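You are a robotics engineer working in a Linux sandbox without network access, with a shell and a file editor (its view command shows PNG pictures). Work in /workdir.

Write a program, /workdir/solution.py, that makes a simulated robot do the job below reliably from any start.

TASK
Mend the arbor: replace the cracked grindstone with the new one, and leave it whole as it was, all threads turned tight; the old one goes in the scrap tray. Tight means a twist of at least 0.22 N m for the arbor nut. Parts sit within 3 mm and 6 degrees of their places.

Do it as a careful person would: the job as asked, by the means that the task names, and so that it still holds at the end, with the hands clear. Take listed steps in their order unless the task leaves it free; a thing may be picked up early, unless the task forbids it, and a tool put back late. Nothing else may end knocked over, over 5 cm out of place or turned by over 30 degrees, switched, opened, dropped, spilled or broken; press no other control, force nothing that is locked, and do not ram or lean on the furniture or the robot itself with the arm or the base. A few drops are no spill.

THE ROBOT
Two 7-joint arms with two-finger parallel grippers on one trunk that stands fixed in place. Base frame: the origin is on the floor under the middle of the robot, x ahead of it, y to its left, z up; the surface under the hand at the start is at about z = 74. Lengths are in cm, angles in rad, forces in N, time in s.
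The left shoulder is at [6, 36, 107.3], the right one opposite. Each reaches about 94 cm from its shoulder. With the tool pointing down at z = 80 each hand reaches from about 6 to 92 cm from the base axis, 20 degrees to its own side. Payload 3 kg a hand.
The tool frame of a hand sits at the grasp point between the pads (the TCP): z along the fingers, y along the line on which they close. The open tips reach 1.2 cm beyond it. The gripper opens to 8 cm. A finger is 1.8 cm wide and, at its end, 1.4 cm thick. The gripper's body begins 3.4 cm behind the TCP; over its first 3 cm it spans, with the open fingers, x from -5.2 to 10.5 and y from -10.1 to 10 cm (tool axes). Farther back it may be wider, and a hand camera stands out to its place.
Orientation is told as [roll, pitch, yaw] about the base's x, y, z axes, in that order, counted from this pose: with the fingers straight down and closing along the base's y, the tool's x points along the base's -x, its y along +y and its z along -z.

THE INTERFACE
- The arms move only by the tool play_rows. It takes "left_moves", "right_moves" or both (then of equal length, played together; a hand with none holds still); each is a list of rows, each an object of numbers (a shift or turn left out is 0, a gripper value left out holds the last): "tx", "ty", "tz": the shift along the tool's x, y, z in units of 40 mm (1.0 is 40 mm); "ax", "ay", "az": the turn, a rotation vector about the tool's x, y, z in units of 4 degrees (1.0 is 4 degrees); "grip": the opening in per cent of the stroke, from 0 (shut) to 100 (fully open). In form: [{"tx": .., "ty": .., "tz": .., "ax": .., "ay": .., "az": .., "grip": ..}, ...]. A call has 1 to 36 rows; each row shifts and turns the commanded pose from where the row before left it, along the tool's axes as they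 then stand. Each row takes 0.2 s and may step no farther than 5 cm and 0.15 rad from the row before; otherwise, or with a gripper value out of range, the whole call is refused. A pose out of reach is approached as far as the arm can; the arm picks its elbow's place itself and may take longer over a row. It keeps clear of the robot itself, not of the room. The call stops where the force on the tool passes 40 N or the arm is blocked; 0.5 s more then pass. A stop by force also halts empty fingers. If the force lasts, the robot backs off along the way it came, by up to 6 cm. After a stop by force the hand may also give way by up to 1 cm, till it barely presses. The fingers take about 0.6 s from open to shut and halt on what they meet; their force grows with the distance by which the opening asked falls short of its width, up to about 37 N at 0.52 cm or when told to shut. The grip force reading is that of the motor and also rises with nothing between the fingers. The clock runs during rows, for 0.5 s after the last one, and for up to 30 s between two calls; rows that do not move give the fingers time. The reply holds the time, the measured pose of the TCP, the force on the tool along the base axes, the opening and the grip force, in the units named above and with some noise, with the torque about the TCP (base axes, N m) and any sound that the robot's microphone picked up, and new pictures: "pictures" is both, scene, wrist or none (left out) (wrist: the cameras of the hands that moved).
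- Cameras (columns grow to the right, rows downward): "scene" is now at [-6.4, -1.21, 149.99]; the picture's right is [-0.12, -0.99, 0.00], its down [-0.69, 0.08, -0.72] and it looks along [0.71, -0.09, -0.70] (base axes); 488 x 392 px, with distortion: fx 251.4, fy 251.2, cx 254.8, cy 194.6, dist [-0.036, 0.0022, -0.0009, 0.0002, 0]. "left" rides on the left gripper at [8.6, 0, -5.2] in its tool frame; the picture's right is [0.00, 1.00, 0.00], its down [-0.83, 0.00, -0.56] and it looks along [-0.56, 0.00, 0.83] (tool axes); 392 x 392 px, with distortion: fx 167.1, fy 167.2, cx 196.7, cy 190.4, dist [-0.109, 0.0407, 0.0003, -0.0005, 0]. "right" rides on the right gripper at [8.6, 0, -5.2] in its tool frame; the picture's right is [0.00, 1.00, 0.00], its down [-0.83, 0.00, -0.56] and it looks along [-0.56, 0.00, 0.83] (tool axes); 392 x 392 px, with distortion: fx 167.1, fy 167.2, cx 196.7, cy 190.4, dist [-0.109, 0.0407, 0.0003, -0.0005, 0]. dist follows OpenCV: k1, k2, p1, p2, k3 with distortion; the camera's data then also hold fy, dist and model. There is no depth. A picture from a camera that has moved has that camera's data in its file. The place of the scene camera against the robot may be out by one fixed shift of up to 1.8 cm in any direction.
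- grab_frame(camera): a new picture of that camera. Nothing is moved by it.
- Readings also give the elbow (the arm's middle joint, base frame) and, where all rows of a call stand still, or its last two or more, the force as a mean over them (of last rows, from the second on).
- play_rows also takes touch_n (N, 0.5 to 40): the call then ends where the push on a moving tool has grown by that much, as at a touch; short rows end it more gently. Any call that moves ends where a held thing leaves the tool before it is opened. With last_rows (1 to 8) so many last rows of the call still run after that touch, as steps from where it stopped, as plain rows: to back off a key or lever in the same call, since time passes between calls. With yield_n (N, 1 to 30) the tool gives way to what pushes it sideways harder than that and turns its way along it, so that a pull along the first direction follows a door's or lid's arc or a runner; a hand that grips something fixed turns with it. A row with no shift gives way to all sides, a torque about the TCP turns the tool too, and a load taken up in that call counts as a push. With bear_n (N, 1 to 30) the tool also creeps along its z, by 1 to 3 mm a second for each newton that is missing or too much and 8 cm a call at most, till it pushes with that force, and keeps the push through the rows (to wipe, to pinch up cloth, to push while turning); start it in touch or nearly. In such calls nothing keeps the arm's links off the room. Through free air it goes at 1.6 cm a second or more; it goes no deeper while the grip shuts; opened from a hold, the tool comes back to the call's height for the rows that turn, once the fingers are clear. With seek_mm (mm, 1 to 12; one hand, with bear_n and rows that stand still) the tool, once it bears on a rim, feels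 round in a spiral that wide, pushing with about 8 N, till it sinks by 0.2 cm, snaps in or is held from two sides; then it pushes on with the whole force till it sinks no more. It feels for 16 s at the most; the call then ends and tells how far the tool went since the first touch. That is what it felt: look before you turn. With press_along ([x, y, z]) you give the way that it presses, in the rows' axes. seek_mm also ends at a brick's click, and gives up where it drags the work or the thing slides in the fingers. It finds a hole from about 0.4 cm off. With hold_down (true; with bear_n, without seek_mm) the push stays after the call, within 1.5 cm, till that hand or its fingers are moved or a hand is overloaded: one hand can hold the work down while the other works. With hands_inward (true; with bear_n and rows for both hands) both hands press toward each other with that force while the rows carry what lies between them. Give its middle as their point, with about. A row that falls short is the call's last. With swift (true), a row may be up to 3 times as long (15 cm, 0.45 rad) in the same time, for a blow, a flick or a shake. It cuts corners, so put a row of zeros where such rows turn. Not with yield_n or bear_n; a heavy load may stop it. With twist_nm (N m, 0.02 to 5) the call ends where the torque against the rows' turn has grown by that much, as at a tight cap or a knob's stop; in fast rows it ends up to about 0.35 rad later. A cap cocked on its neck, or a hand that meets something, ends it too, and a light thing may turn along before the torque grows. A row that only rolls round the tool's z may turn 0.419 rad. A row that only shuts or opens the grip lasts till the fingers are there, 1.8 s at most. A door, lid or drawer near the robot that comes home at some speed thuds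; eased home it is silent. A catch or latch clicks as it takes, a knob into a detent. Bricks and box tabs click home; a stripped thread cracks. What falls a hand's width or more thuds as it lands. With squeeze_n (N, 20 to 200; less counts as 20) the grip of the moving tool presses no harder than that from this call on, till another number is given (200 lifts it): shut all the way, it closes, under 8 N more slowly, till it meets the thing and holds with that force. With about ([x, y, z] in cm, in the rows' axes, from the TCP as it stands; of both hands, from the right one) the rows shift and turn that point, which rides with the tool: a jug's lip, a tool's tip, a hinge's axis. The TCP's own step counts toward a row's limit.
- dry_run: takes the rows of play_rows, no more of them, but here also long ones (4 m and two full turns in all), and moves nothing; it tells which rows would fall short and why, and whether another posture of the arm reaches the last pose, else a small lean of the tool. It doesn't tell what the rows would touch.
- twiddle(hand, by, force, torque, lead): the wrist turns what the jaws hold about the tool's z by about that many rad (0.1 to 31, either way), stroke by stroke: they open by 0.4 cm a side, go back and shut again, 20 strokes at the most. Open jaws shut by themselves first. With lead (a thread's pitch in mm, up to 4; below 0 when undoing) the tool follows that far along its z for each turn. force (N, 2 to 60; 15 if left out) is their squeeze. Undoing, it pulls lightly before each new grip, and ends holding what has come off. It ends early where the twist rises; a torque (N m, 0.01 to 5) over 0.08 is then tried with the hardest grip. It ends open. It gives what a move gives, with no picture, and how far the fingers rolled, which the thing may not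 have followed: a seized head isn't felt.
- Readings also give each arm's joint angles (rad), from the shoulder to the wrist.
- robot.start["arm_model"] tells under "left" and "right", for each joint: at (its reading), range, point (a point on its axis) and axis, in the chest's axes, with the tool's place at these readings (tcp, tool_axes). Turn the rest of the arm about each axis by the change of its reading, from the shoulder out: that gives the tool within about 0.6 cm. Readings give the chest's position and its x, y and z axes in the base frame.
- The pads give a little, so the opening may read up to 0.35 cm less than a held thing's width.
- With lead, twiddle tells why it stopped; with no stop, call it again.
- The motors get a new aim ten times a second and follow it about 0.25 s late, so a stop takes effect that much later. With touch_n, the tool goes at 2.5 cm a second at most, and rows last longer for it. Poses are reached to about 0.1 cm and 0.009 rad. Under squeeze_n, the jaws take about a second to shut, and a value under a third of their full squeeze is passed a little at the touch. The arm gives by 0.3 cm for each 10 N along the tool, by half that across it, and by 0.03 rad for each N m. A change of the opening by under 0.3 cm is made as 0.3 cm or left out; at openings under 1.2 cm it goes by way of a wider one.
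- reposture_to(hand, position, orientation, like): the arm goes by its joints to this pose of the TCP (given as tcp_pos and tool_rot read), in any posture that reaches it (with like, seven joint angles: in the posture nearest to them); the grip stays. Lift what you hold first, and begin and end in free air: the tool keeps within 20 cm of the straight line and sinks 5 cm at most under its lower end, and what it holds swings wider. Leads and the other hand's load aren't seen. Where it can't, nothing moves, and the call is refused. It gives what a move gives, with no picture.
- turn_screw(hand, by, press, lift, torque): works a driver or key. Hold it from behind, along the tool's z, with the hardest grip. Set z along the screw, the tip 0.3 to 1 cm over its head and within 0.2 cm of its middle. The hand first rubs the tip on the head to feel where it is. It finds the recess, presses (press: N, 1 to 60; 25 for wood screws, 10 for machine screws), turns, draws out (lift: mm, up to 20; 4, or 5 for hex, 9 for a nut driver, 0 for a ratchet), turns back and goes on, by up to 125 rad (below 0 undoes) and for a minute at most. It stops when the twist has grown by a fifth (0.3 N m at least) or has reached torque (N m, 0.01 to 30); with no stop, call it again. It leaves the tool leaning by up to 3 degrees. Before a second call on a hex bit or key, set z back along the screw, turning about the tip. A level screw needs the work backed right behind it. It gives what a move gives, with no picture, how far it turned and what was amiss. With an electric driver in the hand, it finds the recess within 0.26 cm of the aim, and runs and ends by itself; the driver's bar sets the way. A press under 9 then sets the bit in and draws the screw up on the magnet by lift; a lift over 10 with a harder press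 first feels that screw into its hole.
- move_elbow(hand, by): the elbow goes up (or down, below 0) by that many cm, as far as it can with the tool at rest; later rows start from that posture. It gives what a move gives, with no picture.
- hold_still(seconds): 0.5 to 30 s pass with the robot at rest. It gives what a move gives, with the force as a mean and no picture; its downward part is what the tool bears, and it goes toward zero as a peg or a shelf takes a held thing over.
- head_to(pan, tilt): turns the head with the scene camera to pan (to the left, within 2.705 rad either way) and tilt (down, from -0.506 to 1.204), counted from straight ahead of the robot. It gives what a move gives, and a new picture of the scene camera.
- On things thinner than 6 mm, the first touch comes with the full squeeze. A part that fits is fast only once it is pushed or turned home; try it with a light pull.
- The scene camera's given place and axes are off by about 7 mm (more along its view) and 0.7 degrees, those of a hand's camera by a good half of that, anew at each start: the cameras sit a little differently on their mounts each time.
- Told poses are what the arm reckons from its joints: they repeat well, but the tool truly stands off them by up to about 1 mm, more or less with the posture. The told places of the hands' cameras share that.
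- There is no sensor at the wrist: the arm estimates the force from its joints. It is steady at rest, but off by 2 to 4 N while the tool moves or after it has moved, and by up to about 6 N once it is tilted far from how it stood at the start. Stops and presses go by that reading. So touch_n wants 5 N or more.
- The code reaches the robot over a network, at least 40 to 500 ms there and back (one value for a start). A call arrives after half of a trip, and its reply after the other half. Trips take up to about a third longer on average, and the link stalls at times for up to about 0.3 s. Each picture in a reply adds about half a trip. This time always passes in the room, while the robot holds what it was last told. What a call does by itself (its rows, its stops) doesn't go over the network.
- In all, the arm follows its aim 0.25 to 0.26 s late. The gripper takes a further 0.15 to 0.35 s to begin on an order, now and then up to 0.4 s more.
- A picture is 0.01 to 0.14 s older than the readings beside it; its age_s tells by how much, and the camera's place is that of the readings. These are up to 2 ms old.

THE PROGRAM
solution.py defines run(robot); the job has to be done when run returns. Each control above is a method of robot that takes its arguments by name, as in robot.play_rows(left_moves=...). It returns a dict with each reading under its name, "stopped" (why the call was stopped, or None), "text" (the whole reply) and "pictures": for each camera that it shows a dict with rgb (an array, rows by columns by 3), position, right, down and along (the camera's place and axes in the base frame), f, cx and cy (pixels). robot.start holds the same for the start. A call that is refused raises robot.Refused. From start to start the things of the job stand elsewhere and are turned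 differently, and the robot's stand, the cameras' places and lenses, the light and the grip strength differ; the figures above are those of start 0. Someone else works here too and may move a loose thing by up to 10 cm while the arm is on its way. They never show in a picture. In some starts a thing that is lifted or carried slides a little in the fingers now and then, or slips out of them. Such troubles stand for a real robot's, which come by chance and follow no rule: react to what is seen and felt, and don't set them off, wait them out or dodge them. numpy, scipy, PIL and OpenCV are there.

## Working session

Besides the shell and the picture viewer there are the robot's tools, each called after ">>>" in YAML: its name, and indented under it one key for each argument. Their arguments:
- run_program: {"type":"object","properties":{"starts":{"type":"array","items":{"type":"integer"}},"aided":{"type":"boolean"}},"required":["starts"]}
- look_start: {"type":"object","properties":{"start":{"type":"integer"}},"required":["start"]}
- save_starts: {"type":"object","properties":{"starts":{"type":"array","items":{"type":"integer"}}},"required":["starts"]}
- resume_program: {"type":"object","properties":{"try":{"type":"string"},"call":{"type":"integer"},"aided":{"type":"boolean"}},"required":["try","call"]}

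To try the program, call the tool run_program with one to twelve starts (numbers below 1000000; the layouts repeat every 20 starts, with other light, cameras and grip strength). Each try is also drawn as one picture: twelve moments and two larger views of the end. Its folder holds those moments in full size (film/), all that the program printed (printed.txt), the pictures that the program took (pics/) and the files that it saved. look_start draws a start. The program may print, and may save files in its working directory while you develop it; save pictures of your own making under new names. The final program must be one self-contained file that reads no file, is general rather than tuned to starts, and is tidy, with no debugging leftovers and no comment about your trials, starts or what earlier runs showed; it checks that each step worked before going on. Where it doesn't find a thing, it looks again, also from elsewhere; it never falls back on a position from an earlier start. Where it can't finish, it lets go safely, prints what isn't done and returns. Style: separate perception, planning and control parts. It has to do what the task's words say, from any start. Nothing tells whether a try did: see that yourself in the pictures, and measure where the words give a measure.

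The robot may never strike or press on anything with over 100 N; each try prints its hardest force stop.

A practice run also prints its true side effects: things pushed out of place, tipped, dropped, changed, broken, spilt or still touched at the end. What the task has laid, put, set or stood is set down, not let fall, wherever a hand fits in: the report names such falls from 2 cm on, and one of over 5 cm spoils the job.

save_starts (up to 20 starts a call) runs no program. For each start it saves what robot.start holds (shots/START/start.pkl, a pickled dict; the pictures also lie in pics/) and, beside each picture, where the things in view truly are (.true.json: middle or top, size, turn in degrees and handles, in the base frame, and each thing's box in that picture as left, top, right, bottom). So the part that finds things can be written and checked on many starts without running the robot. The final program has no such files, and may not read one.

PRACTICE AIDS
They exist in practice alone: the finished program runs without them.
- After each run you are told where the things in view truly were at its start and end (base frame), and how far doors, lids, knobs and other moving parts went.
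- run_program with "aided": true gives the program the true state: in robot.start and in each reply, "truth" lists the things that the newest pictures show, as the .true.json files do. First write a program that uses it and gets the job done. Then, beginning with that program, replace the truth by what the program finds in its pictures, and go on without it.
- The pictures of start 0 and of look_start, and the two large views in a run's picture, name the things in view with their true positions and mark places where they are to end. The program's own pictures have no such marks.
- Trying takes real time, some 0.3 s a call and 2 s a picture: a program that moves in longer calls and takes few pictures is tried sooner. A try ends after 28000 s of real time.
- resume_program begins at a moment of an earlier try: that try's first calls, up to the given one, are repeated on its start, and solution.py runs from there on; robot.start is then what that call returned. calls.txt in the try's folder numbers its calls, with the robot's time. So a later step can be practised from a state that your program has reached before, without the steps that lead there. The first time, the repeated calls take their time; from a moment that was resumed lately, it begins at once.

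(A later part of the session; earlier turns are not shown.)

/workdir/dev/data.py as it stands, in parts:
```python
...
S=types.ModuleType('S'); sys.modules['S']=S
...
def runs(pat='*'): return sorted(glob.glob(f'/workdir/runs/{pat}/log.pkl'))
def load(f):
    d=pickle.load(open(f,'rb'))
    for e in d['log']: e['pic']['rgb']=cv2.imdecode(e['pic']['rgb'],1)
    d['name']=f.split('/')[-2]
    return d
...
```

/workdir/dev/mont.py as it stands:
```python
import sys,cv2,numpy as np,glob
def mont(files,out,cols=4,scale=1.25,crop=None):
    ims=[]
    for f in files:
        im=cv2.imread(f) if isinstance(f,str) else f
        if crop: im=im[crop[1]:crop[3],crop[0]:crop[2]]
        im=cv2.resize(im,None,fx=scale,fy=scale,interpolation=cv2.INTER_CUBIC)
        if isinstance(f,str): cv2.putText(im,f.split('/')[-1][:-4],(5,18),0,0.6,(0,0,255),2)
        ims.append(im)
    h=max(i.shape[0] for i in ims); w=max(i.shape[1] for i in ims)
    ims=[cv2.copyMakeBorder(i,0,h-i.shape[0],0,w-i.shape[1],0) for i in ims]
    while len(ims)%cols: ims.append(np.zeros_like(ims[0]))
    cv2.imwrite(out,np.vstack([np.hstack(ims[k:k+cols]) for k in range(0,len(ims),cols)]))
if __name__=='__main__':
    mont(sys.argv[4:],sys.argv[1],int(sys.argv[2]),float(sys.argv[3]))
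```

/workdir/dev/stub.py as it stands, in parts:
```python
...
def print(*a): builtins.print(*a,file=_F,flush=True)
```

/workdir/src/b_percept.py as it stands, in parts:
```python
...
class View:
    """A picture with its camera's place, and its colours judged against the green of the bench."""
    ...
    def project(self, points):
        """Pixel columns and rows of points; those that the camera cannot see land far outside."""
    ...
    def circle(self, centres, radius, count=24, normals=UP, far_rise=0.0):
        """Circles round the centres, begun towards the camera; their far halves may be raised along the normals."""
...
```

```bash
cd /workdir && cat src/c_plan.py src/d_arm.py
```

```text
# ======================================================================================================
# Planning
# ======================================================================================================

SHOULDER = {'left': (6.0, 36.0), 'right': (6.0, -36.0)}
REACH = 78.5                    # from the shoulder, seen from above, with the fingers pointing down
WRIST_HEIGHT = 20.7             # of the wrist over the TCP
WRIST_RANGE = (-1.85, 2.4)      # yaw of the hand against the bearing of its arm
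YAWS = np.arange(-2.4, 2.81, 0.1)
SURVEY_Z = BENCH_Z + 31         # the hand is above everything on the bench
TRAVEL_Z = SHAFT_TIP_Z + 4.5    # a held part clears the arbor
MOST_LEAN = 0.42                # farther, the hand's camera would touch the bench

# Boxes of the hand in tool axes: middle x and y, half length and width, height of the underside over the TCP.
HAND_BOXES = ((0.0, 0.0, 2.3, 10.3, 3.4),      # body
              (-3.9, 0.0, 1.3, 1.9, 4.5),      # back of the body
              (9.3, 0.0, 2.0, 2.0, 4.8),       # camera
              (5.2, 0.0, 2.8, 1.5, 7.0),       # camera bracket
              (0.0, 0.0, 4.4, 4.4, 11.0))      # wrist


@dataclass
class Stance:
    """A pose of the hand with the opening of its fingers, and the least gap to its surroundings there."""
    tcp: np.ndarray
    yaw: float
    lean: float
    opening: float
    room: float


def bearing(side, xy):
    return float(np.arctan2(xy[1] - SHOULDER[side][1], xy[0] - SHOULDER[side][0]))


def within_reach(side, xy, margin=0.0):
    return np.hypot(xy[0] - SHOULDER[side][0], xy[1] - SHOULDER[side][1]) <= REACH - margin


def into_reach(side, xy, margin=0.0, least=0.0):
    """The place nearest to xy that the arm reaches with this margin, at least that far from the shoulder."""
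    arm = np.asarray(xy[:2], float) - SHOULDER[side]
    length = np.linalg.norm(arm)
    return SHOULDER[side] + arm * np.clip(length, least, REACH - margin) / length


def reaches(side, tcp, yaw, lean):
    wrist = tcp - WRIST_HEIGHT * tool_axes(yaw, lean)[:, 2]
    return within_reach(side, wrist, -0.5) and WRIST_RANGE[0] < yaw - bearing(side, wrist) < WRIST_RANGE[1]


def opening_for(part):
    return 2 * part.radius + 1.8


def flattest_lean(stance, axis):
    """The lean at which a part that was gripped in this stance, with its axis that way, lies most nearly flat."""
    held_axis = tool_axes(stance.yaw, stance.lean).T @ axis
    return max((0.0, stance.lean, -MOST_LEAN), key=lambda lean: min(abs(tool_axes(0, lean)[2] @ held_axis), 0.95))


class BenchMap:
    """What stands on the bench round the arbor; chooses free spots and stances of the hand."""
    CELL = 0.5

    def __init__(self, axis, views, tray, loose, mounted):
        self.axis, self.tray, self.loose, self.mounted = axis, tray, loose, mounted
        self.x, self.y = np.meshgrid(axis[0] + np.arange(-32, 32, self.CELL),
                                     axis[1] + np.arange(-56, 50, self.CELL), indexing='ij')
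        self.cells = np.stack([self.x, self.y, np.full_like(self.x, BENCH_Z)], axis=-1)
        bare = np.any([view.shows('bench', self.cells) > 0.5 for view in views], axis=0)
        bare = ndimage.binary_opening(ndimage.binary_closing(bare), iterations=2)
        for part, place in loose.items():
            bare |= self._distance(place) < part.radius + 1.5
        plate = ~bare & (self._distance(axis) < PLATE_REACH)
        self.bare = bare | (tray.rim_distance(self.x, self.y) < 2.5) & ~plate
        self.known = self.bare | plate
        self.fixed = np.where(plate, PLATE_HEIGHT, self._unknown_heights(self.known))
        for radius, height in ARBOR_PROFILE:
            self.fixed[self._distance(axis) <= radius] = height

    def _distance(self, xy):
        return np.hypot(self.x - xy[0], self.y - xy[1])

    def _unknown_heights(self, known):
        """What hides the bench is taken to rise steeply from its near edge; beside the bench is wall."""
        last_known = np.maximum.accumulate(np.where(known, self.x, -np.inf), axis=0)
        heights = np.where(known, 0.0, np.minimum(2.0 + 2.0 * (self.x - last_known), 40.0))
        heights[np.isinf(last_known) & known.any(axis=0)] = 0.0
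        return heights

    def occupy(self, xy, radius):
        """Note that something stands where the bench was taken to be bare."""
        self.fixed[self._distance(xy) <= radius] += 2.0

    def on_ground(self, xy):
        return at(xy, TRAY_FLOOR_Z if self.tray.rim_distance(*xy[:2]) < 0 else BENCH_Z)

    def _heights(self, without):
        heights = self.fixed.copy()
        heights[np.abs(self.tray.rim_distance(self.x, self.y) + 0.25) < 0.5] = TRAY_HEIGHT
        tops = [(place, part.radius, place[2] + part.height) for part, place in self.loose.items() if part != without]
        tops += [(self.axis, part.radius, part.seat + part.height) for part in self.mounted]
        for place, radius, top in tops:
            inside = self._distance(place) <= radius
            heights[inside] = np.maximum(heights[inside], top - BENCH_Z)
        return heights

    def _obstacles(self, near, without):
        """Points on and in the things round a place, but for that part."""
        heights = self._heights(without)
        return np.concatenate([np.stack([self.x, self.y, BENCH_Z + np.minimum(heights, top)], axis=-1)
                               [(heights > bottom) & (self._distance(near) < 16)]
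                               for bottom, top in ((0, 3), (3, 7), (7, 10), (10, 16), (16, 40))])

    @staticmethod
    def _room(obstacles, tcp, yaw, lean, opening):
        x, y, z = ((obstacles - tcp) @ tool_axes(yaw, lean)).T
        fingers = [(0.0, side * (opening + width) / 2, 0.9, width / 2, underside)
                   for side in (-1, 1) for width, underside in ((1.4, -1.2), (2.6, 1.2))]
        gaps = []
        for middle_x, middle_y, half_x, half_y, underside in (*HAND_BOXES, *fingers):
            apart = np.stack([np.abs(x - middle_x) - half_x, np.abs(y - middle_y) - half_y, underside + z])
            gaps.append(np.linalg.norm(np.maximum(apart, 0), axis=0) + np.minimum(apart.max(axis=0), 0))
        return float(np.min(gaps, initial=np.inf))

    def stance(self, side, tcp, opening, part=None, yaws=YAWS, leans=(0.0,)):
        """The stance nearest to straight ahead that leaves the hand ample room, or else the most; None if too far."""
        obstacles = self._obstacles(tcp, part)
        stances = [Stance(tcp, float(yaw), lean, opening, self._room(obstacles, tcp, yaw, lean, opening))
                   for lean in leans for yaw in yaws if reaches(side, tcp, yaw, lean)]
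        return max(stances, default=None,
                   key=lambda stance: min(stance.room, 2.0) - 0.2 * abs(stance.yaw) - 0.05 * stance.yaw ** 4)

    def grip(self, side, part, middle, axis):
        """A stance for gripping the part as it lies: the plainest way that leaves room, else the roomiest."""
        tilt, azimuth = np.arccos(min(abs(axis[2]), 1.0)), np.arctan2(axis[1], axis[0])
        askew, on_rim = np.abs(np.sin(YAWS - azimuth)), tilt > 1.1
        across_rim = 2 * part.radius + 1.4, YAWS[askew * np.sin(tilt) < 0.25]
        by_faces = part.height + 1.8, YAWS[(askew > 0.98) & on_rim]
        leans = (MOST_LEAN, 0.0, -MOST_LEAN) if on_rim else (0.0, MOST_LEAN, -MOST_LEAN)
        outward = at(middle[:2] - self.axis, 0) / distance(middle, self.axis)
        shifts = (0.0 * outward, 0.7 * outward, 0.7 * outward + 0.4 * part.height * UP)
        lowest, stances = middle[2] - part.half_depth(tilt), []
        for shift, (opening, yaws), lean in product(shifts, (across_rim, by_faces), leans):
            height = max(part.half_depth(tilt) + 0.3, 1.4 + 0.6 * abs(lean))
            stance = self.stance(side, at(middle, lowest + height) + shift, opening, part, yaws, (lean,))
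            if stance and stance.room > 0.2:
                return stance
            stances += [stance] if stance else []
        return max(stances, key=lambda stance: stance.room, default=None)

    def place_to_turn(self, side, here, there, first, last):
        """Where, on its way, the hand has room to turn from one yaw and lean to another."""
        def room(xy):
            tcp = at(xy, TRAVEL_Z)
            obstacles = self._obstacles(tcp, None)
            return min(1.5, *(self._room(obstacles, tcp, yaw, lean, 8.0) if reaches(side, tcp, yaw, lean) else -np.inf
                              for yaw, lean in np.linspace(first, last, 7)))

        return max((here, there, self.axis - (12, 0), self.axis - (12, 18)), key=room)

    def free_spot(self, part, sides, near):
        """A bare spot for the part, well away from edges and other things, that these arms reach."""
        heights = self._heights(part)
        room = ndimage.distance_transform_edt(np.pad(self.bare & (heights == 0), 1))[1:-1, 1:-1] * self.CELL
        headroom = ndimage.distance_transform_edt(heights < 4.0) * self.CELL
        inland = ndimage.distance_transform_edt(ndimage.binary_fill_holes(self.bare)) * self.CELL
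        score = (np.minimum(room - part.radius, 5.5) + 0.5 * np.minimum(headroom, 13.0)
                 + 0.4 * np.minimum(inland, 12.0) - 0.06 * self._distance(near))
        for side in sides:
            score[~within_reach(side, (self.x, self.y), margin=5.0)] = -np.inf
        score[room < part.radius + 2.0] = -np.inf
        best = np.unravel_index(np.argmax(score), score.shape)
        return at((self.x[best], self.y[best]), BENCH_Z) if np.isfinite(score[best]) else None


# ======================================================================================================
# Control: one arm
# ======================================================================================================

class Trouble(Exception):
    """The job cannot go on."""


class OutOfReach(Trouble):
    """The arm does not get to a place."""


class Slipped(Exception):
    """The part has left the fingers."""


class Arm:
    """Moves a hand to absolute poses by keeping track of the pose that was last commanded."""
    SQUEEZE = 60.0
    LEG = 20.0                  # longest level move before the elbow is looked after

    def __init__(self, robot, side):
        self.robot, self.side = robot, side
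        self.reading = robot.start
        self.holding = None
        self.mount = None
        self._aim_at_measured()

    def _read(self, key):
        return np.array(self.reading[f'{self.side}_{key}'], float)

    @property
    def position(self):
        return self._read('tcp_pos')

    @property
    def axes(self):
        roll, pitch, yaw = self._read('tool_rot')
        return tool_axes(yaw, -pitch, roll)

    @property
    def gap(self):
        return float(self._read('finger_gap'))

    @property
    def squeezes(self):
        """Whether the fingers press on something between them."""
        return self.gap > 0.4 and self._read('grasp_force') > 12.0

    def _aim_at_measured(self):
        _, pitch, self.yaw = self._read('tool_rot')
        self.aim, self.aim_axes, self.lean = self.position, self.axes, -pitch

    def _take_reading(self, reading):
        self.reading = reading
        if self.holding and (not self.squeezes or 'left the tool' in (reading['stopped'] or '')):
            self.holding = None
            self._aim_at_measured()
            raise Slipped

    def _play(self, rows, **options):
        """Play rows and tell whether they were stopped."""
        self._take_reading(self.robot.play_rows(**{f'{self.side}_moves': rows}, **options))
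        stopped = bool(self.reading['stopped'])
        if stopped or 'bear_n' in options:
            self._aim_at_measured()
        return stopped

    def move(self, position=None, yaw=None, lean=None, step=3.0, turn=0.12, **options):
        """Go straight to a pose; what is left out stays. Tells whether the move was stopped."""
        start = np.array([*self.aim, self.yaw, self.lean])
        end = np.array([*(self.aim if position is None else position),
                        self.yaw if yaw is None else yaw, self.lean if lean is None else lean])
        count = int(np.ceil(max(np.linalg.norm((end - start)[:3]) / step,
                                np.linalg.norm((end - start)[3:]) / turn, 1)))
        path = np.linspace(start, end, count + 1)[1:]
        for stretch in np.array_split(path, -(-count // 36)):
            rows = []
            for pose in stretch:
                axes = tool_axes(*pose[3:])
                shift = self.aim_axes.T @ (pose[:3] - self.aim) / 4
                swing = Rotation.from_matrix(self.aim_axes.T @ axes).as_rotvec(degrees=True) / 4
                rows.append(dict(zip(('tx', 'ty', 'tz', 'ax', 'ay', 'az'), map(float, (*shift, *swing)))))
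                self.aim, self.aim_axes, (self.yaw, self.lean) = pose[:3], axes, pose[3:]
            if self._play(rows, **options):
                return True
        return False

    def go(self, position, yaw=None, lean=None, within=0.2, **options):
        """Move through free air, and make sure that the hand gets there."""
        yaw, lean = self.yaw if yaw is None else yaw, self.lean if lean is None else lean
        for _ in range(3):
            if self.move(position, yaw, lean, **options):
                raise Trouble(f'the {self.side} arm met something on its way')
            if np.linalg.norm(self.position - position) < within and np.abs(self.axes - self.aim_axes).max() < 0.015:
                return
            self._aim_at_measured()
        if np.linalg.norm(self.position - position) > 1.0:
            raise Trouble(f'the {self.side} arm does not reach {np.round(position, 1)}')

    def rise(self, z, step=2.0):
        if z > self.aim[2] + 0.2:
            self.go(at(self.aim, z), step=step)

    def travel(self, xy, z, yaw, lean, turning_place):
        """Go up, across and down to a pose, turning the hand at that place on the way."""
        self.rise(TRAVEL_Z)
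        if z > self.aim[2] + 0.2:
            self.go(at(into_reach(self.side, self.aim, 3.0), z))
        if abs(yaw - self.yaw) + abs(lean - self.lean) > 0.02:
            if turning_place is not None:
                self._cross(turning_place)
            self.go(self.aim, yaw, lean)
        self._cross(xy)
        if z < self.aim[2] - 0.02:
            self.go(at(xy, z))

    def _cross(self, xy):
        legs = int(np.ceil(distance(self.aim, xy) / self.LEG))
        for waypoint in np.linspace(self.aim, at(xy, self.aim[2]), legs + 1)[1:]:
            self.go(waypoint, step=4.0 if self.holding else 2.0)
            self._tuck_elbow()

    def _tuck_elbow(self):
        """Keep the elbow from drifting outward: the first and third joints share the arm's bearing."""
        joints, aim, yaw = self._read('joint angles'), self.aim, self.yaw
        ahead = bearing(self.side, aim)
        if abs(joints[0] - 0.4 * ahead) > 0.25 and abs(self.lean) < 0.02:
            joints[::2] = 0.4 * ahead, 0.6 * ahead, 0.0, ahead - yaw
            with suppress(self.robot.Refused):
                self._take_reading(self.robot.reposture_to(hand=self.side, position=aim.tolist(),
                                                           orientation=[0.0, 0.0, float(yaw)], like=joints.tolist()))
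                self._aim_at_measured()
                self.go(aim, yaw, 0.0)

    def lower(self, z, overshoot=0.0):
        """Go straight down to the first touch, expected at z; tells how far over z the hand then is."""
        if not (self.aim[2] > z + 1.5 and self.move(at(self.aim, z + 1.0), step=0.5, touch_n=10.0)):
            self.move(at(self.aim, z - overshoot), step=0.15, touch_n=7.0)
        return self.position[2] - z

    def wait(self, seconds, **options):
        self._play([{}] * int(np.ceil(seconds / 0.2)), **options)

    def seek(self):
        """Feel round for the shaft with the held part, and push it down over it."""
        self.wait(0.6, bear_n=8.0, seek_mm=6.0)

    def open(self, width):
        self.holding = None
        self._play([{'grip': min(width / 8, 1.0) * 100}])

    def close_on(self, part, level=True):
        """Shut the fingers and tell whether they hold something as wide as the part, level or any way up."""
        self._play([{'grip': 0}], squeeze_n=self.SQUEEZE)
        width = 2 * part.radius
        least, most = (width, width) if level else (part.height, np.hypot(width, part.height))
        self.holding = part if self.squeezes and least - 0.5 < self.gap < most + 0.25 else None
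        return self.holding is not None

    def look(self):
        self.wait(0.2, pictures='wrist')
        return View(self.reading['pictures'][self.side], self.mount)
```

```bash
cd /workdir && cat src/e_job.py; cat dev/trace.py dev/inject.py dev/sum.sh; ls; ls dev
```

```text
# ======================================================================================================
# Control: the job
# ======================================================================================================

REST = {'left': (42.0, 38.0), 'right': (50.0, -30.0)}
LOOKOUTS = ((55, -12), (45, -25), (50, 5), (68, -15), (35, -10))
SURVEY_OFFSETS = ((-2, -18), (-8, 0), (-2, 14), (-6, 26), (-18, 12), (-18, -12), (6, -8), (6, 8))
INSPECTION_OFFSETS = ((1, 0), (2, -6), (7, 0), (2, 6), (-5, 0))
CALIBRATION_POSES = ((0, 4.0, 0.0), (0, 0, -1.0), (0, 0, 1.2), (-4, 0.5, 0.0), (3, 4.0, 0.0), (0, 0, 0.0))
LOOK_HEIGHT = 5.0               # over the gripping pose, for a close look at a part
STROKE = (-1.0, 1.2)            # yaws between which the nut is turned
STROKE_RISE = THREAD_PITCH * (STROKE[1] - STROKE[0]) / (2 * np.pi)
NUT_OPENING = 2 * NUT.radius + 1.1
NUT_FREE_Z = SHAFT_TIP_Z - 0.15     # underside of the nut where it rests on the thread's start
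FIRM_TWIST, MOST_TWIST = 0.35, 0.6  # N m; both are well over the 0.22 that counts as tight
MOST_STROKES = 36
ATTEMPTS = 10


class Job:
    """What is known of the bench, and the steps that change it."""

    def __init__(self, robot):
        self.robot = robot
        self.right, self.left = Arm(robot, 'right'), Arm(robot, 'left')
        self.axis = self.map = None
        self.nut_home = None        # where the camera first showed the nut's underside
        self.first_views = []
        self.mounted = {OLD_STONE, FLANGE, SLEEVE, NUT}
        self.loose = {}             # part -> middle of its underside
        self.nut_z = NUT.seat

    def steps(self):
        return [('find the arbor', self.locate_arbor),
                ('find the new grindstone and the scrap tray', self.survey),
                *((f'take off the {part.name}', partial(self.carry, self.right, part, self.park))
                  for part in (NUT, SLEEVE, FLANGE)),
                ('lay the cracked grindstone in the scrap tray', self.scrap),
                *((f'put on the {part.name}', partial(self.carry, self.right, part, self.put_on))
                  for part in (NEW_STONE, FLANGE, SLEEVE)),
                ('put on the arbor nut and turn it tight', partial(self.carry, self.right, NUT, self.screw_on)),
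                ('see that the cracked grindstone is still in the scrap tray', self.scrap),
                ('take the hands away', partial(self.rest, self.right))]

    # ---- getting about ----

    def travel(self, arm, xy, z=TRAVEL_Z, yaw=0.0, lean=0.0):
        turning_place = self.map and self.map.place_to_turn(arm.side, arm.aim, xy, (arm.yaw, arm.lean), (yaw, lean))
        arm.travel(xy, z, yaw, lean, turning_place)

    def hover(self, arm, stance):
        if stance is None:
            raise OutOfReach(f'a part or its place is out of the {arm.side} arm\'s reach')
        self.travel(arm, stance.tcp, TRAVEL_Z, stance.yaw, stance.lean)

    def rest(self, arm):
        self.travel(arm, REST[arm.side], SURVEY_Z + 5)

    # ---- looking ----

    def look_from(self, arm, xy):
        self.travel(arm, into_reach(arm.side, xy, 4.0, least=42.0), SURVEY_Z)
        return arm.look()

    def look_about(self, arm):
        """Views of the bench from one spot round the arbor after another."""
        for offset in SURVEY_OFFSETS:
            if arm is self.right or offset[1] >= 0:
                yield self.look_from(arm, self.axis + offset)

    def look_at(self, arm, place):
        """Views of a place from close by, from one side after another."""
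        for offset in INSPECTION_OFFSETS:
            stance = self.map.stance(arm.side, at(into_reach(arm.side, place[:2] + offset, 1.0), TRAVEL_Z), 8.0)
            if stance.room > 1.5:
                self.hover(arm, stance)
                yield arm.look()

    def calibrate_on_nut(self, guess):
        """Calibrate the right hand's camera on the nut; gives the nut's place, or None if that failed."""
        arm = self.right
        views = [arm.look()]
        for dx, dz, yaw in CALIBRATION_POSES:
            arm.go(at(into_reach(arm.side, guess + (dx, 0), 1.0), TRAVEL_Z + dz), yaw)
            views.append(arm.look())
        arm.mount, place = calibrate(views, NUT, at(guess, NUT.seat)) or (None, None)
        return place

    def locate_arbor(self):
        guess = find_arbor([View(picture) for picture in self.robot.start['pictures'].values()])
        self.rest(self.left)
        for lookout in LOOKOUTS:
            if guess is None:
                guess = find_arbor([self.look_from(self.right, lookout)])
            if guess is not None:
                guess = find_arbor([self.look_from(self.right, guess - (5, 0))])
            self.nut_home = None if guess is None else self.calibrate_on_nut(guess)
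            if self.nut_home is not None:
                self.axis = self.nut_home[:2]
                return
            guess = None
        raise Trouble('the arbor is not to be seen')

    def survey(self):
        views = self.first_views
        for view in self.look_about(self.right):
            views.append(view)
            if len(views) >= 3:
                stone = find_part(views, NEW_STONE, at(self.axis, BENCH_Z), 45)
                tray = find_tray(views, self.axis, 55)
                if stone is not None and tray is not None:
                    self.loose[NEW_STONE] = stone
                    self.map = BenchMap(self.axis, views, tray, self.loose, self.mounted)
                    return
        raise Trouble('the new grindstone or the scrap tray is not to be seen')

    def relocate_tray(self, arm):
        for view in chain([arm.look()], self.look_about(arm)):
            tray = find_tray([view], self.map.tray.centre, 25)
            if tray:
                self.map.tray = tray
                return
        raise Trouble('the scrap tray is not to be seen')

    def search_for(self, arm, part):
        """Middle and axis of a part that has gone astray, however it lies."""
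        views, inspected = [], [*self.loose.values()]
        for view in self.look_about(arm):
            views.append(view)
            if len(views) < 2:
                continue
            for blob in find_newcomers(views, self.first_views, part, self.map.cells, self.map.known):
                if all(distance(blob, other) > 1.5 for other in inspected):
                    inspected.append(blob)
                    pose = self.inspect(arm, part, blob)
                    if pose:
                        return pose
        raise Trouble(f'the {part.name} is not to be seen')

    def inspect(self, arm, part, place):
        """The part's pose, if it lies at that place."""
        views = list(self.look_at(arm, place))
        return fit_pose(views, part, place) if len(views) > 1 else None

    # ---- taking parts ----

    def carry(self, arm, part, deliver):
        """Take the part from wherever it is and deliver it; fetch it again if it slips."""
        for _ in range(ATTEMPTS):
            try:
                if not (part in self.mounted and self.lift_off(part)):
                    self.pick_up(arm, part)
                if deliver(arm, part):
                    return
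            except Slipped:
                arm.wait(2.0)
                arm.open(opening_for(part))
                self.loose.pop(part, None)
                if arm is self.right and distance(arm.position, self.axis) < 7.0:
                    self.mounted.add(part)
            except OutOfReach:
                if arm is self.left or arm.holding:
                    raise
                self.carry_with_left(part, partial(self.park, sides=('left', 'right')))
        raise Trouble(f'the {part.name} does not get to its place')

    def carry_with_left(self, part, deliver):
        self.rest(self.right)
        self.carry(self.left, part, deliver)
        self.rest(self.left)

    def lift_off(self, part):
        """Lift the part off the shaft; tells whether the fingers found it there."""
        arm = self.right
        self.travel(arm, self.axis)
        if part == NUT:
            found = self.unscrew()
        else:
            arm.open(opening_for(part))
            arm.lower(part.seat + part.grip)
            found = arm.close_on(part)
        self.mounted.discard(part)
        if not found:
            arm.open(opening_for(part))
        arm.rise(TRAVEL_Z, step=0.7)
        return found

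    def pick_up(self, arm, part):
        """Take the part from the bench, level in the upright hand."""
        missed = []
        for _ in range(ATTEMPTS):
            place = self.loose.pop(part, None)
            if place is None:
                arm.rise(TRAVEL_Z)
                place = find_part([arm.look()], part, self.map.on_ground(arm.position), 14)
            pose = None
            if place is not None:
                place = self.map.on_ground(place)
                stance = self.map.stance(arm.side, place + UP * part.grip, opening_for(part))
                if stance and stance.room > 0.2 and all(distance(place, other) > 1.0 for other in missed):
                    if self.take_level(arm, part, place, stance):
                        return
                    missed.append(place)
                    continue
                pose = self.inspect(arm, part, place)
            self.retrieve(arm, part, *(pose or self.search_for(arm, part)))
            missed.clear()
        raise Trouble(f'the fingers get no hold of the {part.name}')

    def take_level(self, arm, part, place, stance):
        """Look closely at a part that lies flat, and lift it; tells whether the fingers got hold of it."""
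        self.hover(arm, stance)
        arm.open(stance.opening)
        arm.lower(stance.tcp[2] + LOOK_HEIGHT)
        seen = find_part([arm.look()], part, place, 1.5)
        if seen is None:
            return False
        arm.go(at(seen, arm.aim[2]), within=0.1)
        if not (arm.lower(stance.tcp[2]) < 0.5 and arm.close_on(part)):
            arm.open(stance.opening)
        arm.rise(TRAVEL_Z)
        return arm.holding is not None

    def retrieve(self, arm, part, middle, axis):
        """Grip a part that lies awkwardly as best the hand can, and lay it down in the open, flat if possible."""
        stance = self.map.grip(arm.side, part, middle, axis)
        self.hover(arm, stance)
        arm.open(stance.opening)
        if arm.lower(stance.tcp[2]) > 0.3:
            arm.move(arm.aim + 0.15 * UP)
        if not arm.close_on(part, level=False):
            arm.open(stance.opening)
            return
        arm.rise(TRAVEL_Z)
        spot, opening = self.find_room(arm, part, (arm.side,), self.axis), arm.gap + 1.4
        self.hover(arm, self.map.stance(arm.side, spot + 1.5 * UP, opening, leans=(flattest_lean(stance, axis),)))
        arm.lower(BENCH_Z + part.radius + 1.0, overshoot=part.radius)
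        arm.open(opening)
        self.loose[part] = spot

    # ---- delivering parts ----

    def hover_with(self, arm, part, place):
        self.hover(arm, self.map.stance(arm.side, place + UP * part.grip, 2 * part.radius + 1.0))

    def find_room(self, arm, part, sides, near):
        """Take the held part over a bare spot of the bench that these arms reach; gives the spot."""
        for _ in range(ATTEMPTS):
            spot = self.map.free_spot(part, sides, near)
            if spot is None:
                break
            self.hover_with(arm, part, spot)
            if is_bare(arm.look(), spot, part.radius + 1.0):
                return spot
            self.map.occupy(spot, part.radius + 1.0)
        raise Trouble(f'there is no room on the bench for the {part.name}')

    def lay(self, arm, part, place):
        """Lay the held part down on the place that the hand is over; tells whether nothing was in the way."""
        grip_z = place[2] + part.grip
        arm.go(at(place, grip_z + 4.0), step=1.5)
        if arm.lower(grip_z, overshoot=0.8) > 1.0:
            return False
        arm.open(2 * part.radius + 1.0)
        arm.rise(grip_z + LOOK_HEIGHT)
        seen = find_part([arm.look()], part, place, 4)
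        self.loose[part] = place if seen is None else seen
        return True

    def park(self, arm, part, sides=('right',), near=None):
        """Lay the held part on a bare spot of the bench that these arms reach."""
        while True:
            spot = self.find_room(arm, part, sides, self.axis if near is None else near)
            if self.lay(arm, part, spot):
                return True
            self.map.occupy(spot, part.radius + 1.0)

    def lay_in_tray(self, arm, part):
        """Lay the held part in the tray or, if that is too far, where the other hand can take it."""
        for _ in range(ATTEMPTS):
            centre = self.map.tray.centre
            if not within_reach(arm.side, centre, -1.5):
                return self.park(arm, part, ('left', 'right'), centre)
            place = at(into_reach(arm.side, centre), TRAY_FLOOR_Z)
            self.hover_with(arm, part, place)
            self.relocate_tray(arm)
            if distance(self.map.tray.centre, centre) < 0.7 and distance(arm.position, place) < 0.7:
                if self.lay(arm, part, place):
                    return True
        raise Trouble(f'the {part.name} does not go into the scrap tray')

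    def is_scrapped(self):
        """Whether the cracked stone is seen to lie inside the tray."""
        arm = self.right
        for view in self.look_at(arm, self.map.tray.centre):
            tray = self.map.tray = find_tray([view], self.map.tray.centre, 25) or self.map.tray
            seen = find_part([view], OLD_STONE, at(tray.centre, TRAY_FLOOR_Z), 5)
            if seen is not None and tray.rim_distance(*seen[:2]) < 0.5 - OLD_STONE.radius:
                self.loose[OLD_STONE] = seen
                return True
        return False

    def scrap(self):
        for _ in range(ATTEMPTS):
            if OLD_STONE not in self.mounted and self.is_scrapped():
                return
            if OLD_STONE in self.mounted or within_reach('right', self.map.tray.centre, -1.5):
                self.carry(self.right, OLD_STONE, self.lay_in_tray)
            else:
                self.carry_with_left(OLD_STONE, self.lay_in_tray)
        raise Trouble('neither hand gets the cracked grindstone into the scrap tray')

    def put_on(self, arm, part):
        """Slide the held part over the shaft; tells whether it went home, else it lies on the bench again."""
        grip_z = (NUT_FREE_Z if part == NUT else part.seat) + part.grip
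        self.travel(arm, self.axis)
        arm.go(at(self.axis, SHAFT_TIP_Z + part.grip + 1.0), within=0.08)
        arm.move(at(self.axis, grip_z - 0.6), step=0.15, touch_n=8.0)
        if part == NUT or arm.position[2] > grip_z + 0.8:
            arm.move(arm.aim + 0.4 * UP)
            arm.seek()
        if arm.position[2] > grip_z + 0.8:
            arm.rise(TRAVEL_Z, step=0.7)
            self.park(arm, part)
            return False
        arm.open(opening_for(part))
        self.mounted.add(part)
        return True

    # ---- the nut ----

    def grip_nut(self, yaw):
        """Take hold of the nut at that yaw with the open fingers; tells whether it is there."""
        arm = self.right
        arm.move(at(self.axis, self.nut_z + NUT.grip), step=0.5, touch_n=10.0)
        arm.move(yaw=yaw, turn=0.3)
        if arm.close_on(NUT):
            return True
        arm.open(NUT_OPENING)
        return arm.close_on(NUT)

    def unscrew(self):
        """Turn the nut till it comes off in the fingers; tells whether it was on the shaft."""
        arm = self.right
        for _ in range(MOST_STROKES):
            arm.open(NUT_OPENING)
            if not self.grip_nut(STROKE[0]):
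                return False
            before = arm.position, arm.axes
            arm.move(yaw=STROKE[1])
            if self.nut_z < NUT.seat + 1.5 * STROKE_RISE:
                self.axis = felt_centre(before, (arm.position, arm.axes))
            self.nut_z = min(self.nut_z + STROKE_RISE, NUT_FREE_Z)
            if self.nut_z > NUT_FREE_Z - THREAD_PITCH:
                z = arm.position[2]
                arm.move(arm.aim + 0.5 * UP, step=0.1)
                if arm.position[2] > z + 0.3:
                    self.nut_z = NUT_FREE_Z
                    return True
                arm.move(arm.aim - 0.5 * UP, step=0.25)
        raise Trouble('the nut does not come off')

    def turn_nut_down(self, most_twist):
        """One stroke on the nut; tells whether it ended against that twist."""
        arm = self.right
        if not self.grip_nut(STROKE[1]):
            raise Slipped
        firm = arm.move(yaw=STROKE[0], twist_nm=most_twist)
        arm.open(NUT_OPENING)
        self.nut_z = max(self.nut_z - THREAD_PITCH * (STROKE[1] - arm.yaw) / (2 * np.pi), NUT.seat)
        return firm

    def nut_is_home(self):
        self.travel(self.right, self.axis)
        seen, outline = fit_outline(self.right.look(), NUT, self.nut_home + 0.3 * UP, (0, 0, 0.7))
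        self.nut_z = float(np.clip(seen[2], NUT.seat, NUT_FREE_Z))
        return outline > 0.3 and seen[2] < NUT.seat + 0.25

    def screw_on(self, arm, nut):
        """Turn the nut on till it is firm twice running and is seen at its place, then pull it tight."""
        if not self.put_on(arm, nut):
            return False
        firm_strokes = 0
        for _ in range(MOST_STROKES):
            firm_strokes = firm_strokes + 1 if self.turn_nut_down(FIRM_TWIST) else 0
            if firm_strokes >= 2 and self.nut_is_home():
                for _ in range(2):
                    self.turn_nut_down(MOST_TWIST)
                return True
        return False

    # ---- giving up ----

    def let_go(self):
        """Lay down what a hand holds, and take the hands away, as far as that can be done."""
        for arm in (self.right, self.left):
            part = arm.holding
            with suppress(Trouble, Slipped, self.robot.Refused):
                if part and part not in self.mounted:
                    self.park(arm, part, (arm.side,), arm.position)
            with suppress(Trouble, Slipped, self.robot.Refused):
                if arm.holding and part not in self.mounted:
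                    arm.lower(BENCH_Z + part.grip, overshoot=0.8)
                if arm.gap < 7.0:
                    arm.open(arm.gap + 1.2)
                arm.rise(TRAVEL_Z)


def run(robot):
    job = Job(robot)
    steps = job.steps()
    try:
        while steps:
            steps[0][1]()
            del steps[0]
    except (Trouble, Slipped, robot.Refused) as trouble:
        job.let_go()
        print(f'Stopped: {trouble}. Not done: ' + '; '.join(name for name, _ in steps) + '.')
    else:
        print('The arbor is mended.')


# ---- dev trace (logging only) ----
import pickle, sys, builtins, time, traceback
LOG=[]; _F=open('notes.txt','w'); np.set_printoptions(suppress=True,precision=2,linewidth=200)
CALLS=[0]
def note(*a): builtins.print(CALLS[0],*a,file=_F,flush=True)
def _short(x):
    if isinstance(x,Part): return x.name
    if isinstance(x,Arm): return x.side
    if isinstance(x,View): return 'view'
    if isinstance(x,(list,tuple)): return '['+','.join(_short(y) for y in x)+']'
    if isinstance(x,(float,np.floating)): return '%.2f'%x
    if isinstance(x,Tray): return 'Tray%s%s'%(x.centre,x.size)
    if isinstance(x,Stance): return 'Stance%s yaw %.1f lean %.2f open %.1f room %.1f'%(x.tcp,x.yaw,x.lean,x.opening,x.room)
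    if callable(x): return 'fn'
    return str(x)
def _wrap(f,name,skip=0,enter=False):
    def g(*a,**k):
        if enter: note('>',name,*map(_short,a[skip:]))
        try: r=f(*a,**k)
        except Exception as e:
            if isinstance(e,(Slipped,Trouble)) and not getattr(e,'told',0):
                e.told=1; note('!!',type(e).__name__,e,'in',name,[(A.side,A.position,A.gap,A.reading['stopped']) for A in (JOB.right,JOB.left)])
            raise
        if not enter: note('  ',name,*map(_short,a[skip:]),'->',_short(r))
        return r
    return g
for n in ('find_part','find_arbor','find_tray','calibrate','is_bare','fit_pose'): globals()[n]=_wrap(globals()[n],n,1)
for n in ('carry','search_for','retrieve','screw_on','scrap','survey'): setattr(Job,n,_wrap(getattr(Job,n),n,1,True))
for n in ('hover','lift_off','take_level','lay','put_on','nut_is_home','is_scrapped'): setattr(Job,n,_wrap(getattr(Job,n),n,1))
for n in ('lower','seek'): setattr(Arm,n,_wrap(getattr(Arm,n),n,1))
find_newcomers=(lambda f:lambda *a:(lambda r:(note('   newcomers',r[:,:2].round(1).tolist()),r)[1])(f(*a)))(find_newcomers)
_de=optimize.differential_evolution
def de(*a,**k):
    r=_de(*a,**k); note('   de %.2f'%-r.fun,r.x); return r
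optimize.differential_evolution=de
_look=Arm.look
def look(self):
    v=_look(self); q=dict(v.picture); q['rgb']=cv2.imencode('.png',q['rgb'])[1]; f=sys._getframe(1)
    LOG.append(dict(pic=q,truth=self.reading.get('truth'),tag=f.f_code.co_name,part=getattr(f.f_locals.get('part'),'name',None),side=self.side,tcp=self.position,axes=self.axes,gap=self.gap,holding=self.holding and self.holding.name,t=self.reading['t'],mount=self.mount,call=CALLS[0]))
    return v
Arm.look=look
_take=Arm._take_reading
def take(self,r):
    CALLS[0]+=1
    if r['stopped'] and 'as much as was asked' not in r['stopped'] and 'torque grew' not in r['stopped']: note('   STOP',r['stopped'][:90],r[self.side+'_tcp_pos'])
    if 'heard' in r['text']: note('   ',[x for x in r['text'].split('\n') if 'heard' in x])
    ELBOW[0]=min(ELBOW[0],r['right_elbow'][1])
    _take(self,r)
ELBOW=[0]
Arm._take_reading=take
_open=Arm.open
def open_(self,w):
    _open(self,w); n=sys._getframe(1).f_code.co_name
    if n=='put_on': note('   rel',self.position-at(JOB.axis,0),_nut(self))
Arm.open=open_
def _nut(A):
    return [(t['centre'][2],t['yaw']) for t in A.reading.get('truth') or [] if t['name']=='arbor nut']
_co=Arm.close_on
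def co(self,part,level=True):
    r=_co(self,part,level)
    if not level or (not r): note('   close_on',part.name,level,'gap %.2f'%self.gap,'->',r)
    return r
Arm.close_on=co
_tn=Job.turn_nut_down
def tn(self,tw):
    r=_tn(self,tw); STROKES.append('%s%.1f'%('F' if r else '.',STROKE[1]-self.right.yaw)); return r
STROKES=[]
Job.turn_nut_down=tn
_fit=fit_outline
def fit_outline(*a):
    r=_fit(*a)
    if sys._getframe(1).f_code.co_name=='nut_is_home': note('   nut seen',r,_nut(JOB.right))
    return r
_init=Job.__init__
def init(self,robot):
    global JOB; JOB=self; _init(self,robot)
Job.__init__=init
_run=run
def run(robot):
    try: _run(robot)
    finally:
        note('strokes',*STROKES); note('END',JOB.right.reading['t'],'elbow',ELBOW,'cpu',time.process_time()); pickle.dump(dict(log=LOG,axis=JOB.axis),open('log.pkl','wb'))


# ---- dev: injected drops ----
import zlib
RNG=None; DROPS={}
def truth_of(A,name):
    return [(t['centre'],t['tilt']) for t in A.reading.get('truth') or [] if t['name']==name and not (name=='steel flange' and abs(t['centre'][2]-80.45)<0.12 and t['tilt']<1)]
_carry=Job.carry
def carry(self,arm,part,deliver):
    global RNG
    if RNG is None: RNG=np.random.default_rng(zlib.crc32(self.robot.start['pictures']['right']['rgb'].tobytes()))
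    left=[1 if arm is self.right else 0]
    def dropper(arm,part):
        if not left[0]: return deliver(arm,part)
        left[0]-=1
        u=RNG.random(); a=RNG.uniform(np.pi/2-0.3,3*np.pi/2+0.3); way=np.array([np.cos(a),np.sin(a)])
        if u<NEAR: xy=self.axis+way*RNG.uniform(0.8,7.5)
        else:
            way=self.map.tray.centre-self.axis; d=np.linalg.norm(way); xy=self.axis+way/d*(d-RNG.uniform(4,9))
        xy=into_reach('right',xy,1.0)
        self.travel(arm,xy)
        arm.holding=None; arm._play([{'grip':min(100,(2*part.radius+1.5)/8*100)}]); arm._play([{'grip':0}])
        note('## DROP',part.name,'at',xy-self.axis)
        raise Slipped
    r=_carry(self,arm,part,dropper)
    return r
Job.carry=carry
NEAR=0.75
_ret=Job.retrieve
def ret(self,arm,part,middle,axis):
    note('## truth',truth_of(arm,part.name),'rel',middle[:2]-self.axis,_short(self.map.grip(arm.side,part,middle,axis))); return _ret(self,arm,part,middle,axis)
Job.retrieve=ret
_sf=Job.search_for
def sf(self,arm,part):
    note('## truth',truth_of(arm,part.name)); return _sf(self,arm,part)
Job.search_for=sf
#!/bin/bash
# short digest of a batch: dev/sum.sh 030
cd /workdir; for d in runs/$1_*; do echo "== $d: $(cat $d/printed.txt | tail -1 | cut -c1-250)"; grep -E "##|!!|STOP|search_for|retrieve|fit_pose|nut seen|strokes|END|False|heard|-> None$" $d/notes.txt | grep -v "hover\|seek ->\|it sank and bears\|left the tool; the commanded pose is now the \[" | cut -c1-${2:-170}; done
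__pycache__
build.sh
dev
pics
runs
shots
solution.py
src
start0
view
chroma.py
crops.py
data.py
drop.py
e1.py
e10.py
e2.py
e3.py
e4.py
e5.py
e6.py
e7.py
e8.py
e9.py
geo.py
inject.py
kin.py
last.sh
lib0.py
lib1.py
lib2.py
maps.py
mont.py
p1.py
p2.py
p3.py
p4.py
p5.py
p6.py
pose.py
show.py
stub.py
sum.sh
t1.py
t2.py
t3.py
ti.py
trace.py
tw.py
```

```bash
cd /workdir && cat dev/show.py dev/maps.py dev/data.py; ls runs | tail -30; cat runs/032_start31/notes.txt | tail -40
```

```text
import sys; sys.path.insert(0,'/workdir/dev')
from data import *
# show.py run call,call,... [colour]
d=load(runs(sys.argv[1])[0]); ims=[]
for c in map(int,sys.argv[2].split(',')):
    e=min(d['log'],key=lambda e:abs(e['call']-c)); im=e['pic']['rgb'][...,::-1].copy()
    cv2.putText(im,'%d'%e['call'],(2,14),0,0.5,(0,0,255),1); ims.append(im)
    if len(sys.argv)>3:
        v=S.View(e['pic'],e['mount']); m=np.zeros_like(im)
        for n,col in dict(bench=(0,120,0),grey=(200,200,200),brass=(0,200,255),blue=(255,80,0),red=(0,0,200)).items(): m[v.colours[n]>0]=col
        ims.append(m)
mont(ims,'view/a.png',4 if len(ims)>3 else len(ims),1)
import sys; sys.path.insert(0,'/workdir/dev')
from data import *
ims=[]
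for f in sum((runs(p) for p in sys.argv[1:]),[]):
    d=load(f); L=d['log']; axis=d['axis']
    i=[k for k,e in enumerate(L) if e['tag']=='look_from' and e['mount'] is not None][:3]
    views=[S.View(L[k]['pic'],L[k]['mount']) for k in i]
    stone=S.find_part(views,S.NEW_STONE,S.at(axis,74),45); tray=S.find_tray(views,axis,55)
    if stone is None or tray is None: print(f,'none'); continue
    m=S.BenchMap(axis,views,tray,{S.NEW_STONE:stone},set())
    h=m._heights(None); im=cv2.applyColorMap(np.uint8(np.sqrt(h/40)*255),cv2.COLORMAP_JET); im[m.bare&(h==0)]=(60,120,60)
    im=cv2.resize(im[::-1,::-1],None,fx=1.5,fy=1.5,interpolation=cv2.INTER_NEAREST); cv2.putText(im,d['name'],(2,14),0,0.45,(255,255,255),1); ims.append(im)
mont(ims,'view/a.png',4,1)
import sys,glob,pickle,cv2,numpy as np,types
sys.path.insert(0,'/workdir/dev')
from mont import mont
S=types.ModuleType('S'); sys.modules['S']=S
exec(compile(''.join(open(f).read() for f in sorted(glob.glob('/workdir/src/[a-e]_*.py'))),'S','exec'),S.__dict__)
def runs(pat='*'): return sorted(glob.glob(f'/workdir/runs/{pat}/log.pkl'))
def load(f):
    d=pickle.load(open(f,'rb'))
    for e in d['log']: e['pic']['rgb']=cv2.imdecode(e['pic']['rgb'],1)
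    d['name']=f.split('/')[-2]
    return d
def things(e,name):
    return [t for t in e.get('truth') or [] if t['name']==name and not (name=='steel flange' and abs(t['centre'][2]-80.45)<0.12 and t['tilt']<1)]
PARTS={p.name:p for p in (S.NUT,S.SLEEVE,S.FLANGE,S.OLD_STONE,S.NEW_STONE)}
022_start15
023_start15
024_start13
024_start5
025_start13
026_start1
026_start3
027_start1
027_start3
028_start5
028_start9
029_start5
030_start0
030_start13
030_start14
030_start15
030_start4
030_start7
031_start21
031_start22
031_start26
031_start28
031_start30
031_start31
032_start21
032_start22
032_start28
032_start30
032_start31
032_start36
713    hover right Stance[ 56.75 -44.53  91.1 ] yaw -0.9 lean 0.00 open 8.0 room 2.3 -> None
715    hover right Stance[ 62.75 -44.53  91.1 ] yaw -0.9 lean 0.00 open 8.0 room 2.3 -> None
722    hover right Stance[ 57.75 -38.53  91.1 ] yaw 0.0 lean 0.00 open 8.0 room 2.5 -> None
730    hover right Stance[ 50.75 -44.53  91.1 ] yaw -0.9 lean 0.00 open 8.0 room 2.3 -> None
731    de 1.65 [ 55.75 -44.51   0.     0.02   1.33]
731    fit_pose arbor nut [ 55.75 -44.53  74.  ] -> [[ 55.75 -44.51  74.79],[0.   0.02 1.  ]]
731 ## truth [([55.6, -44.5, 74.7], 180)] rel [  9.24 -33.53] Stance[ 55.75 -44.51  75.4 ] yaw -0.9 lean 0.00 open 4.8 room 2.3
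731 > retrieve right arbor nut [ 55.75 -44.51  74.79] [0.   0.02 1.  ]
732    hover right Stance[ 55.75 -44.51  75.4 ] yaw -0.9 lean 0.00 open 4.8 room 2.3 -> None
734    lower 75.40 -> 6.42
736    close_on arbor nut False gap 0.00 -> False
739    find_part arbor nut [ 55.72 -44.68  74.  ] 14 -> [ 55.73 -44.52  74.  ]
740    hover right Stance[ 55.73 -44.52  75.4 ] yaw -0.9 lean 0.00 open 5.2 room 2.3 -> None
742    STOP stopped in row 20 (right hand): the force on the tool passed its limit at 40 N (the readin [55.7, -44.6, 81.9]
742    lower 80.40 -> 1.50
743    find_part arbor nut [ 55.73 -44.52  74.  ] 1.50 -> [ 55.68 -44.49  74.  ]
745    lower 75.40 -> 6.34
747    take_level right arbor nut [ 55.73 -44.52  74.  ] Stance[ 55.73 -44.52  75.4 ] yaw -0.9 lean 0.00 open 5.2 room 2.3 -> False
748    find_part arbor nut [ 55.66 -44.51  74.  ] 14 -> [ 55.75 -44.51  74.  ]
749    hover right Stance[ 56.75 -44.51  91.1 ] yaw -0.9 lean 0.00 open 8.0 room 2.3 -> None
751    hover right Stance[ 62.75 -44.51  91.1 ] yaw -0.9 lean 0.00 open 8.0 room 2.3 -> None
760    hover right Stance[ 57.75 -38.51  91.1 ] yaw 0.0 lean 0.00 open 8.0 room 2.5 -> None
767    hover right Stance[ 50.75 -44.51  91.1 ] yaw -0.9 lean 0.00 open 8.0 room 2.3 -> None
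768    de 1.64 [ 55.74 -44.48   0.06   0.01   1.43]
768    fit_pose arbor nut [ 55.75 -44.51  74.  ] -> [[ 55.74 -44.48  74.83],[0.   0.01 1.  ]]
768 ## truth [([55.6, -44.5, 74.7], 180)] rel [  9.23 -33.5 ] Stance[ 55.74 -44.48  75.46] yaw -0.9 lean 0.00 open 4.8 room 2.3
768 > retrieve right arbor nut [ 55.74 -44.48  74.83] [0.   0.01 1.  ]
769    hover right Stance[ 55.74 -44.48  75.46] yaw -0.9 lean 0.00 open 4.8 room 2.3 -> None
771    STOP stopped in row 20 (right hand): the force on the tool passed its limit at 40 N (the readin [55.86, -44.57, 81.92]
771    lower 75.46 -> 6.46
773    close_on arbor nut False gap 0.00 -> False
776    find_part arbor nut [ 55.84 -44.57  74.  ] 14 -> [ 55.73 -44.51  74.  ]
777    hover right Stance[ 55.73 -44.51  75.4 ] yaw -0.9 lean 0.00 open 5.2 room 2.3 -> None
779    lower 80.40 -> 1.42
780    find_part arbor nut [ 55.73 -44.51  74.  ] 1.50 -> [ 55.73 -44.51  74.  ]
784    lower 75.40 -> 6.31
787    take_level right arbor nut [ 55.73 -44.51  74.  ] Stance[ 55.73 -44.51  75.4 ] yaw -0.9 lean 0.00 open 5.2 room 2.3 -> False
787 !! Trouble the fingers get no hold of the arbor nut in carry [('right', array([ 55.85, -44.55,  91.12]), 5.22, None), ('left', array([ 41.98,  38.04, 109.99]), 8.0, None)]
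788 strokes
788 END 1434.3 elbow [-43.0] cpu 35.694826446
```

```bash
cd /workdir && cat > dev/sill.py <<'E'
import sys; sys.path.insert(0,'/workdir/dev')
from data import *
d=load(runs('032_start31')[0]); ax=d['axis']; print(ax)
ims=[]
for c in (714,716,723,731,743,748):
    e=min(d['log'],key=lambda e:abs(e['call']-c)); im=cv2.resize(e['pic']['rgb'][...,::-1].copy(),None,fx=1.5,fy=1.5)
    v=S.View(e['pic'],e['mount'])
    for (dy,z,col) in ((-43.5,74,(0,0,255)),(-41.5,85.3,(0,255,0)),(-40,85.3,(255,0,0))):
        P=np.array([[x,ax[1]+dy,z] for x in np.arange(20,90,1.0)])
        for p in v.project(P): cv2.circle(im,tuple(np.int32(p*1.5)),1,col,-1)
    cv2.putText(im,'%d'%e['call'],(2,14),0,0.5,(0,0,255),1); ims.append(im)
mont(ims,'view/a.png',3,1)
E
python dev/sill.py
```

```text
[ 46.5113862  -10.97646591]
```

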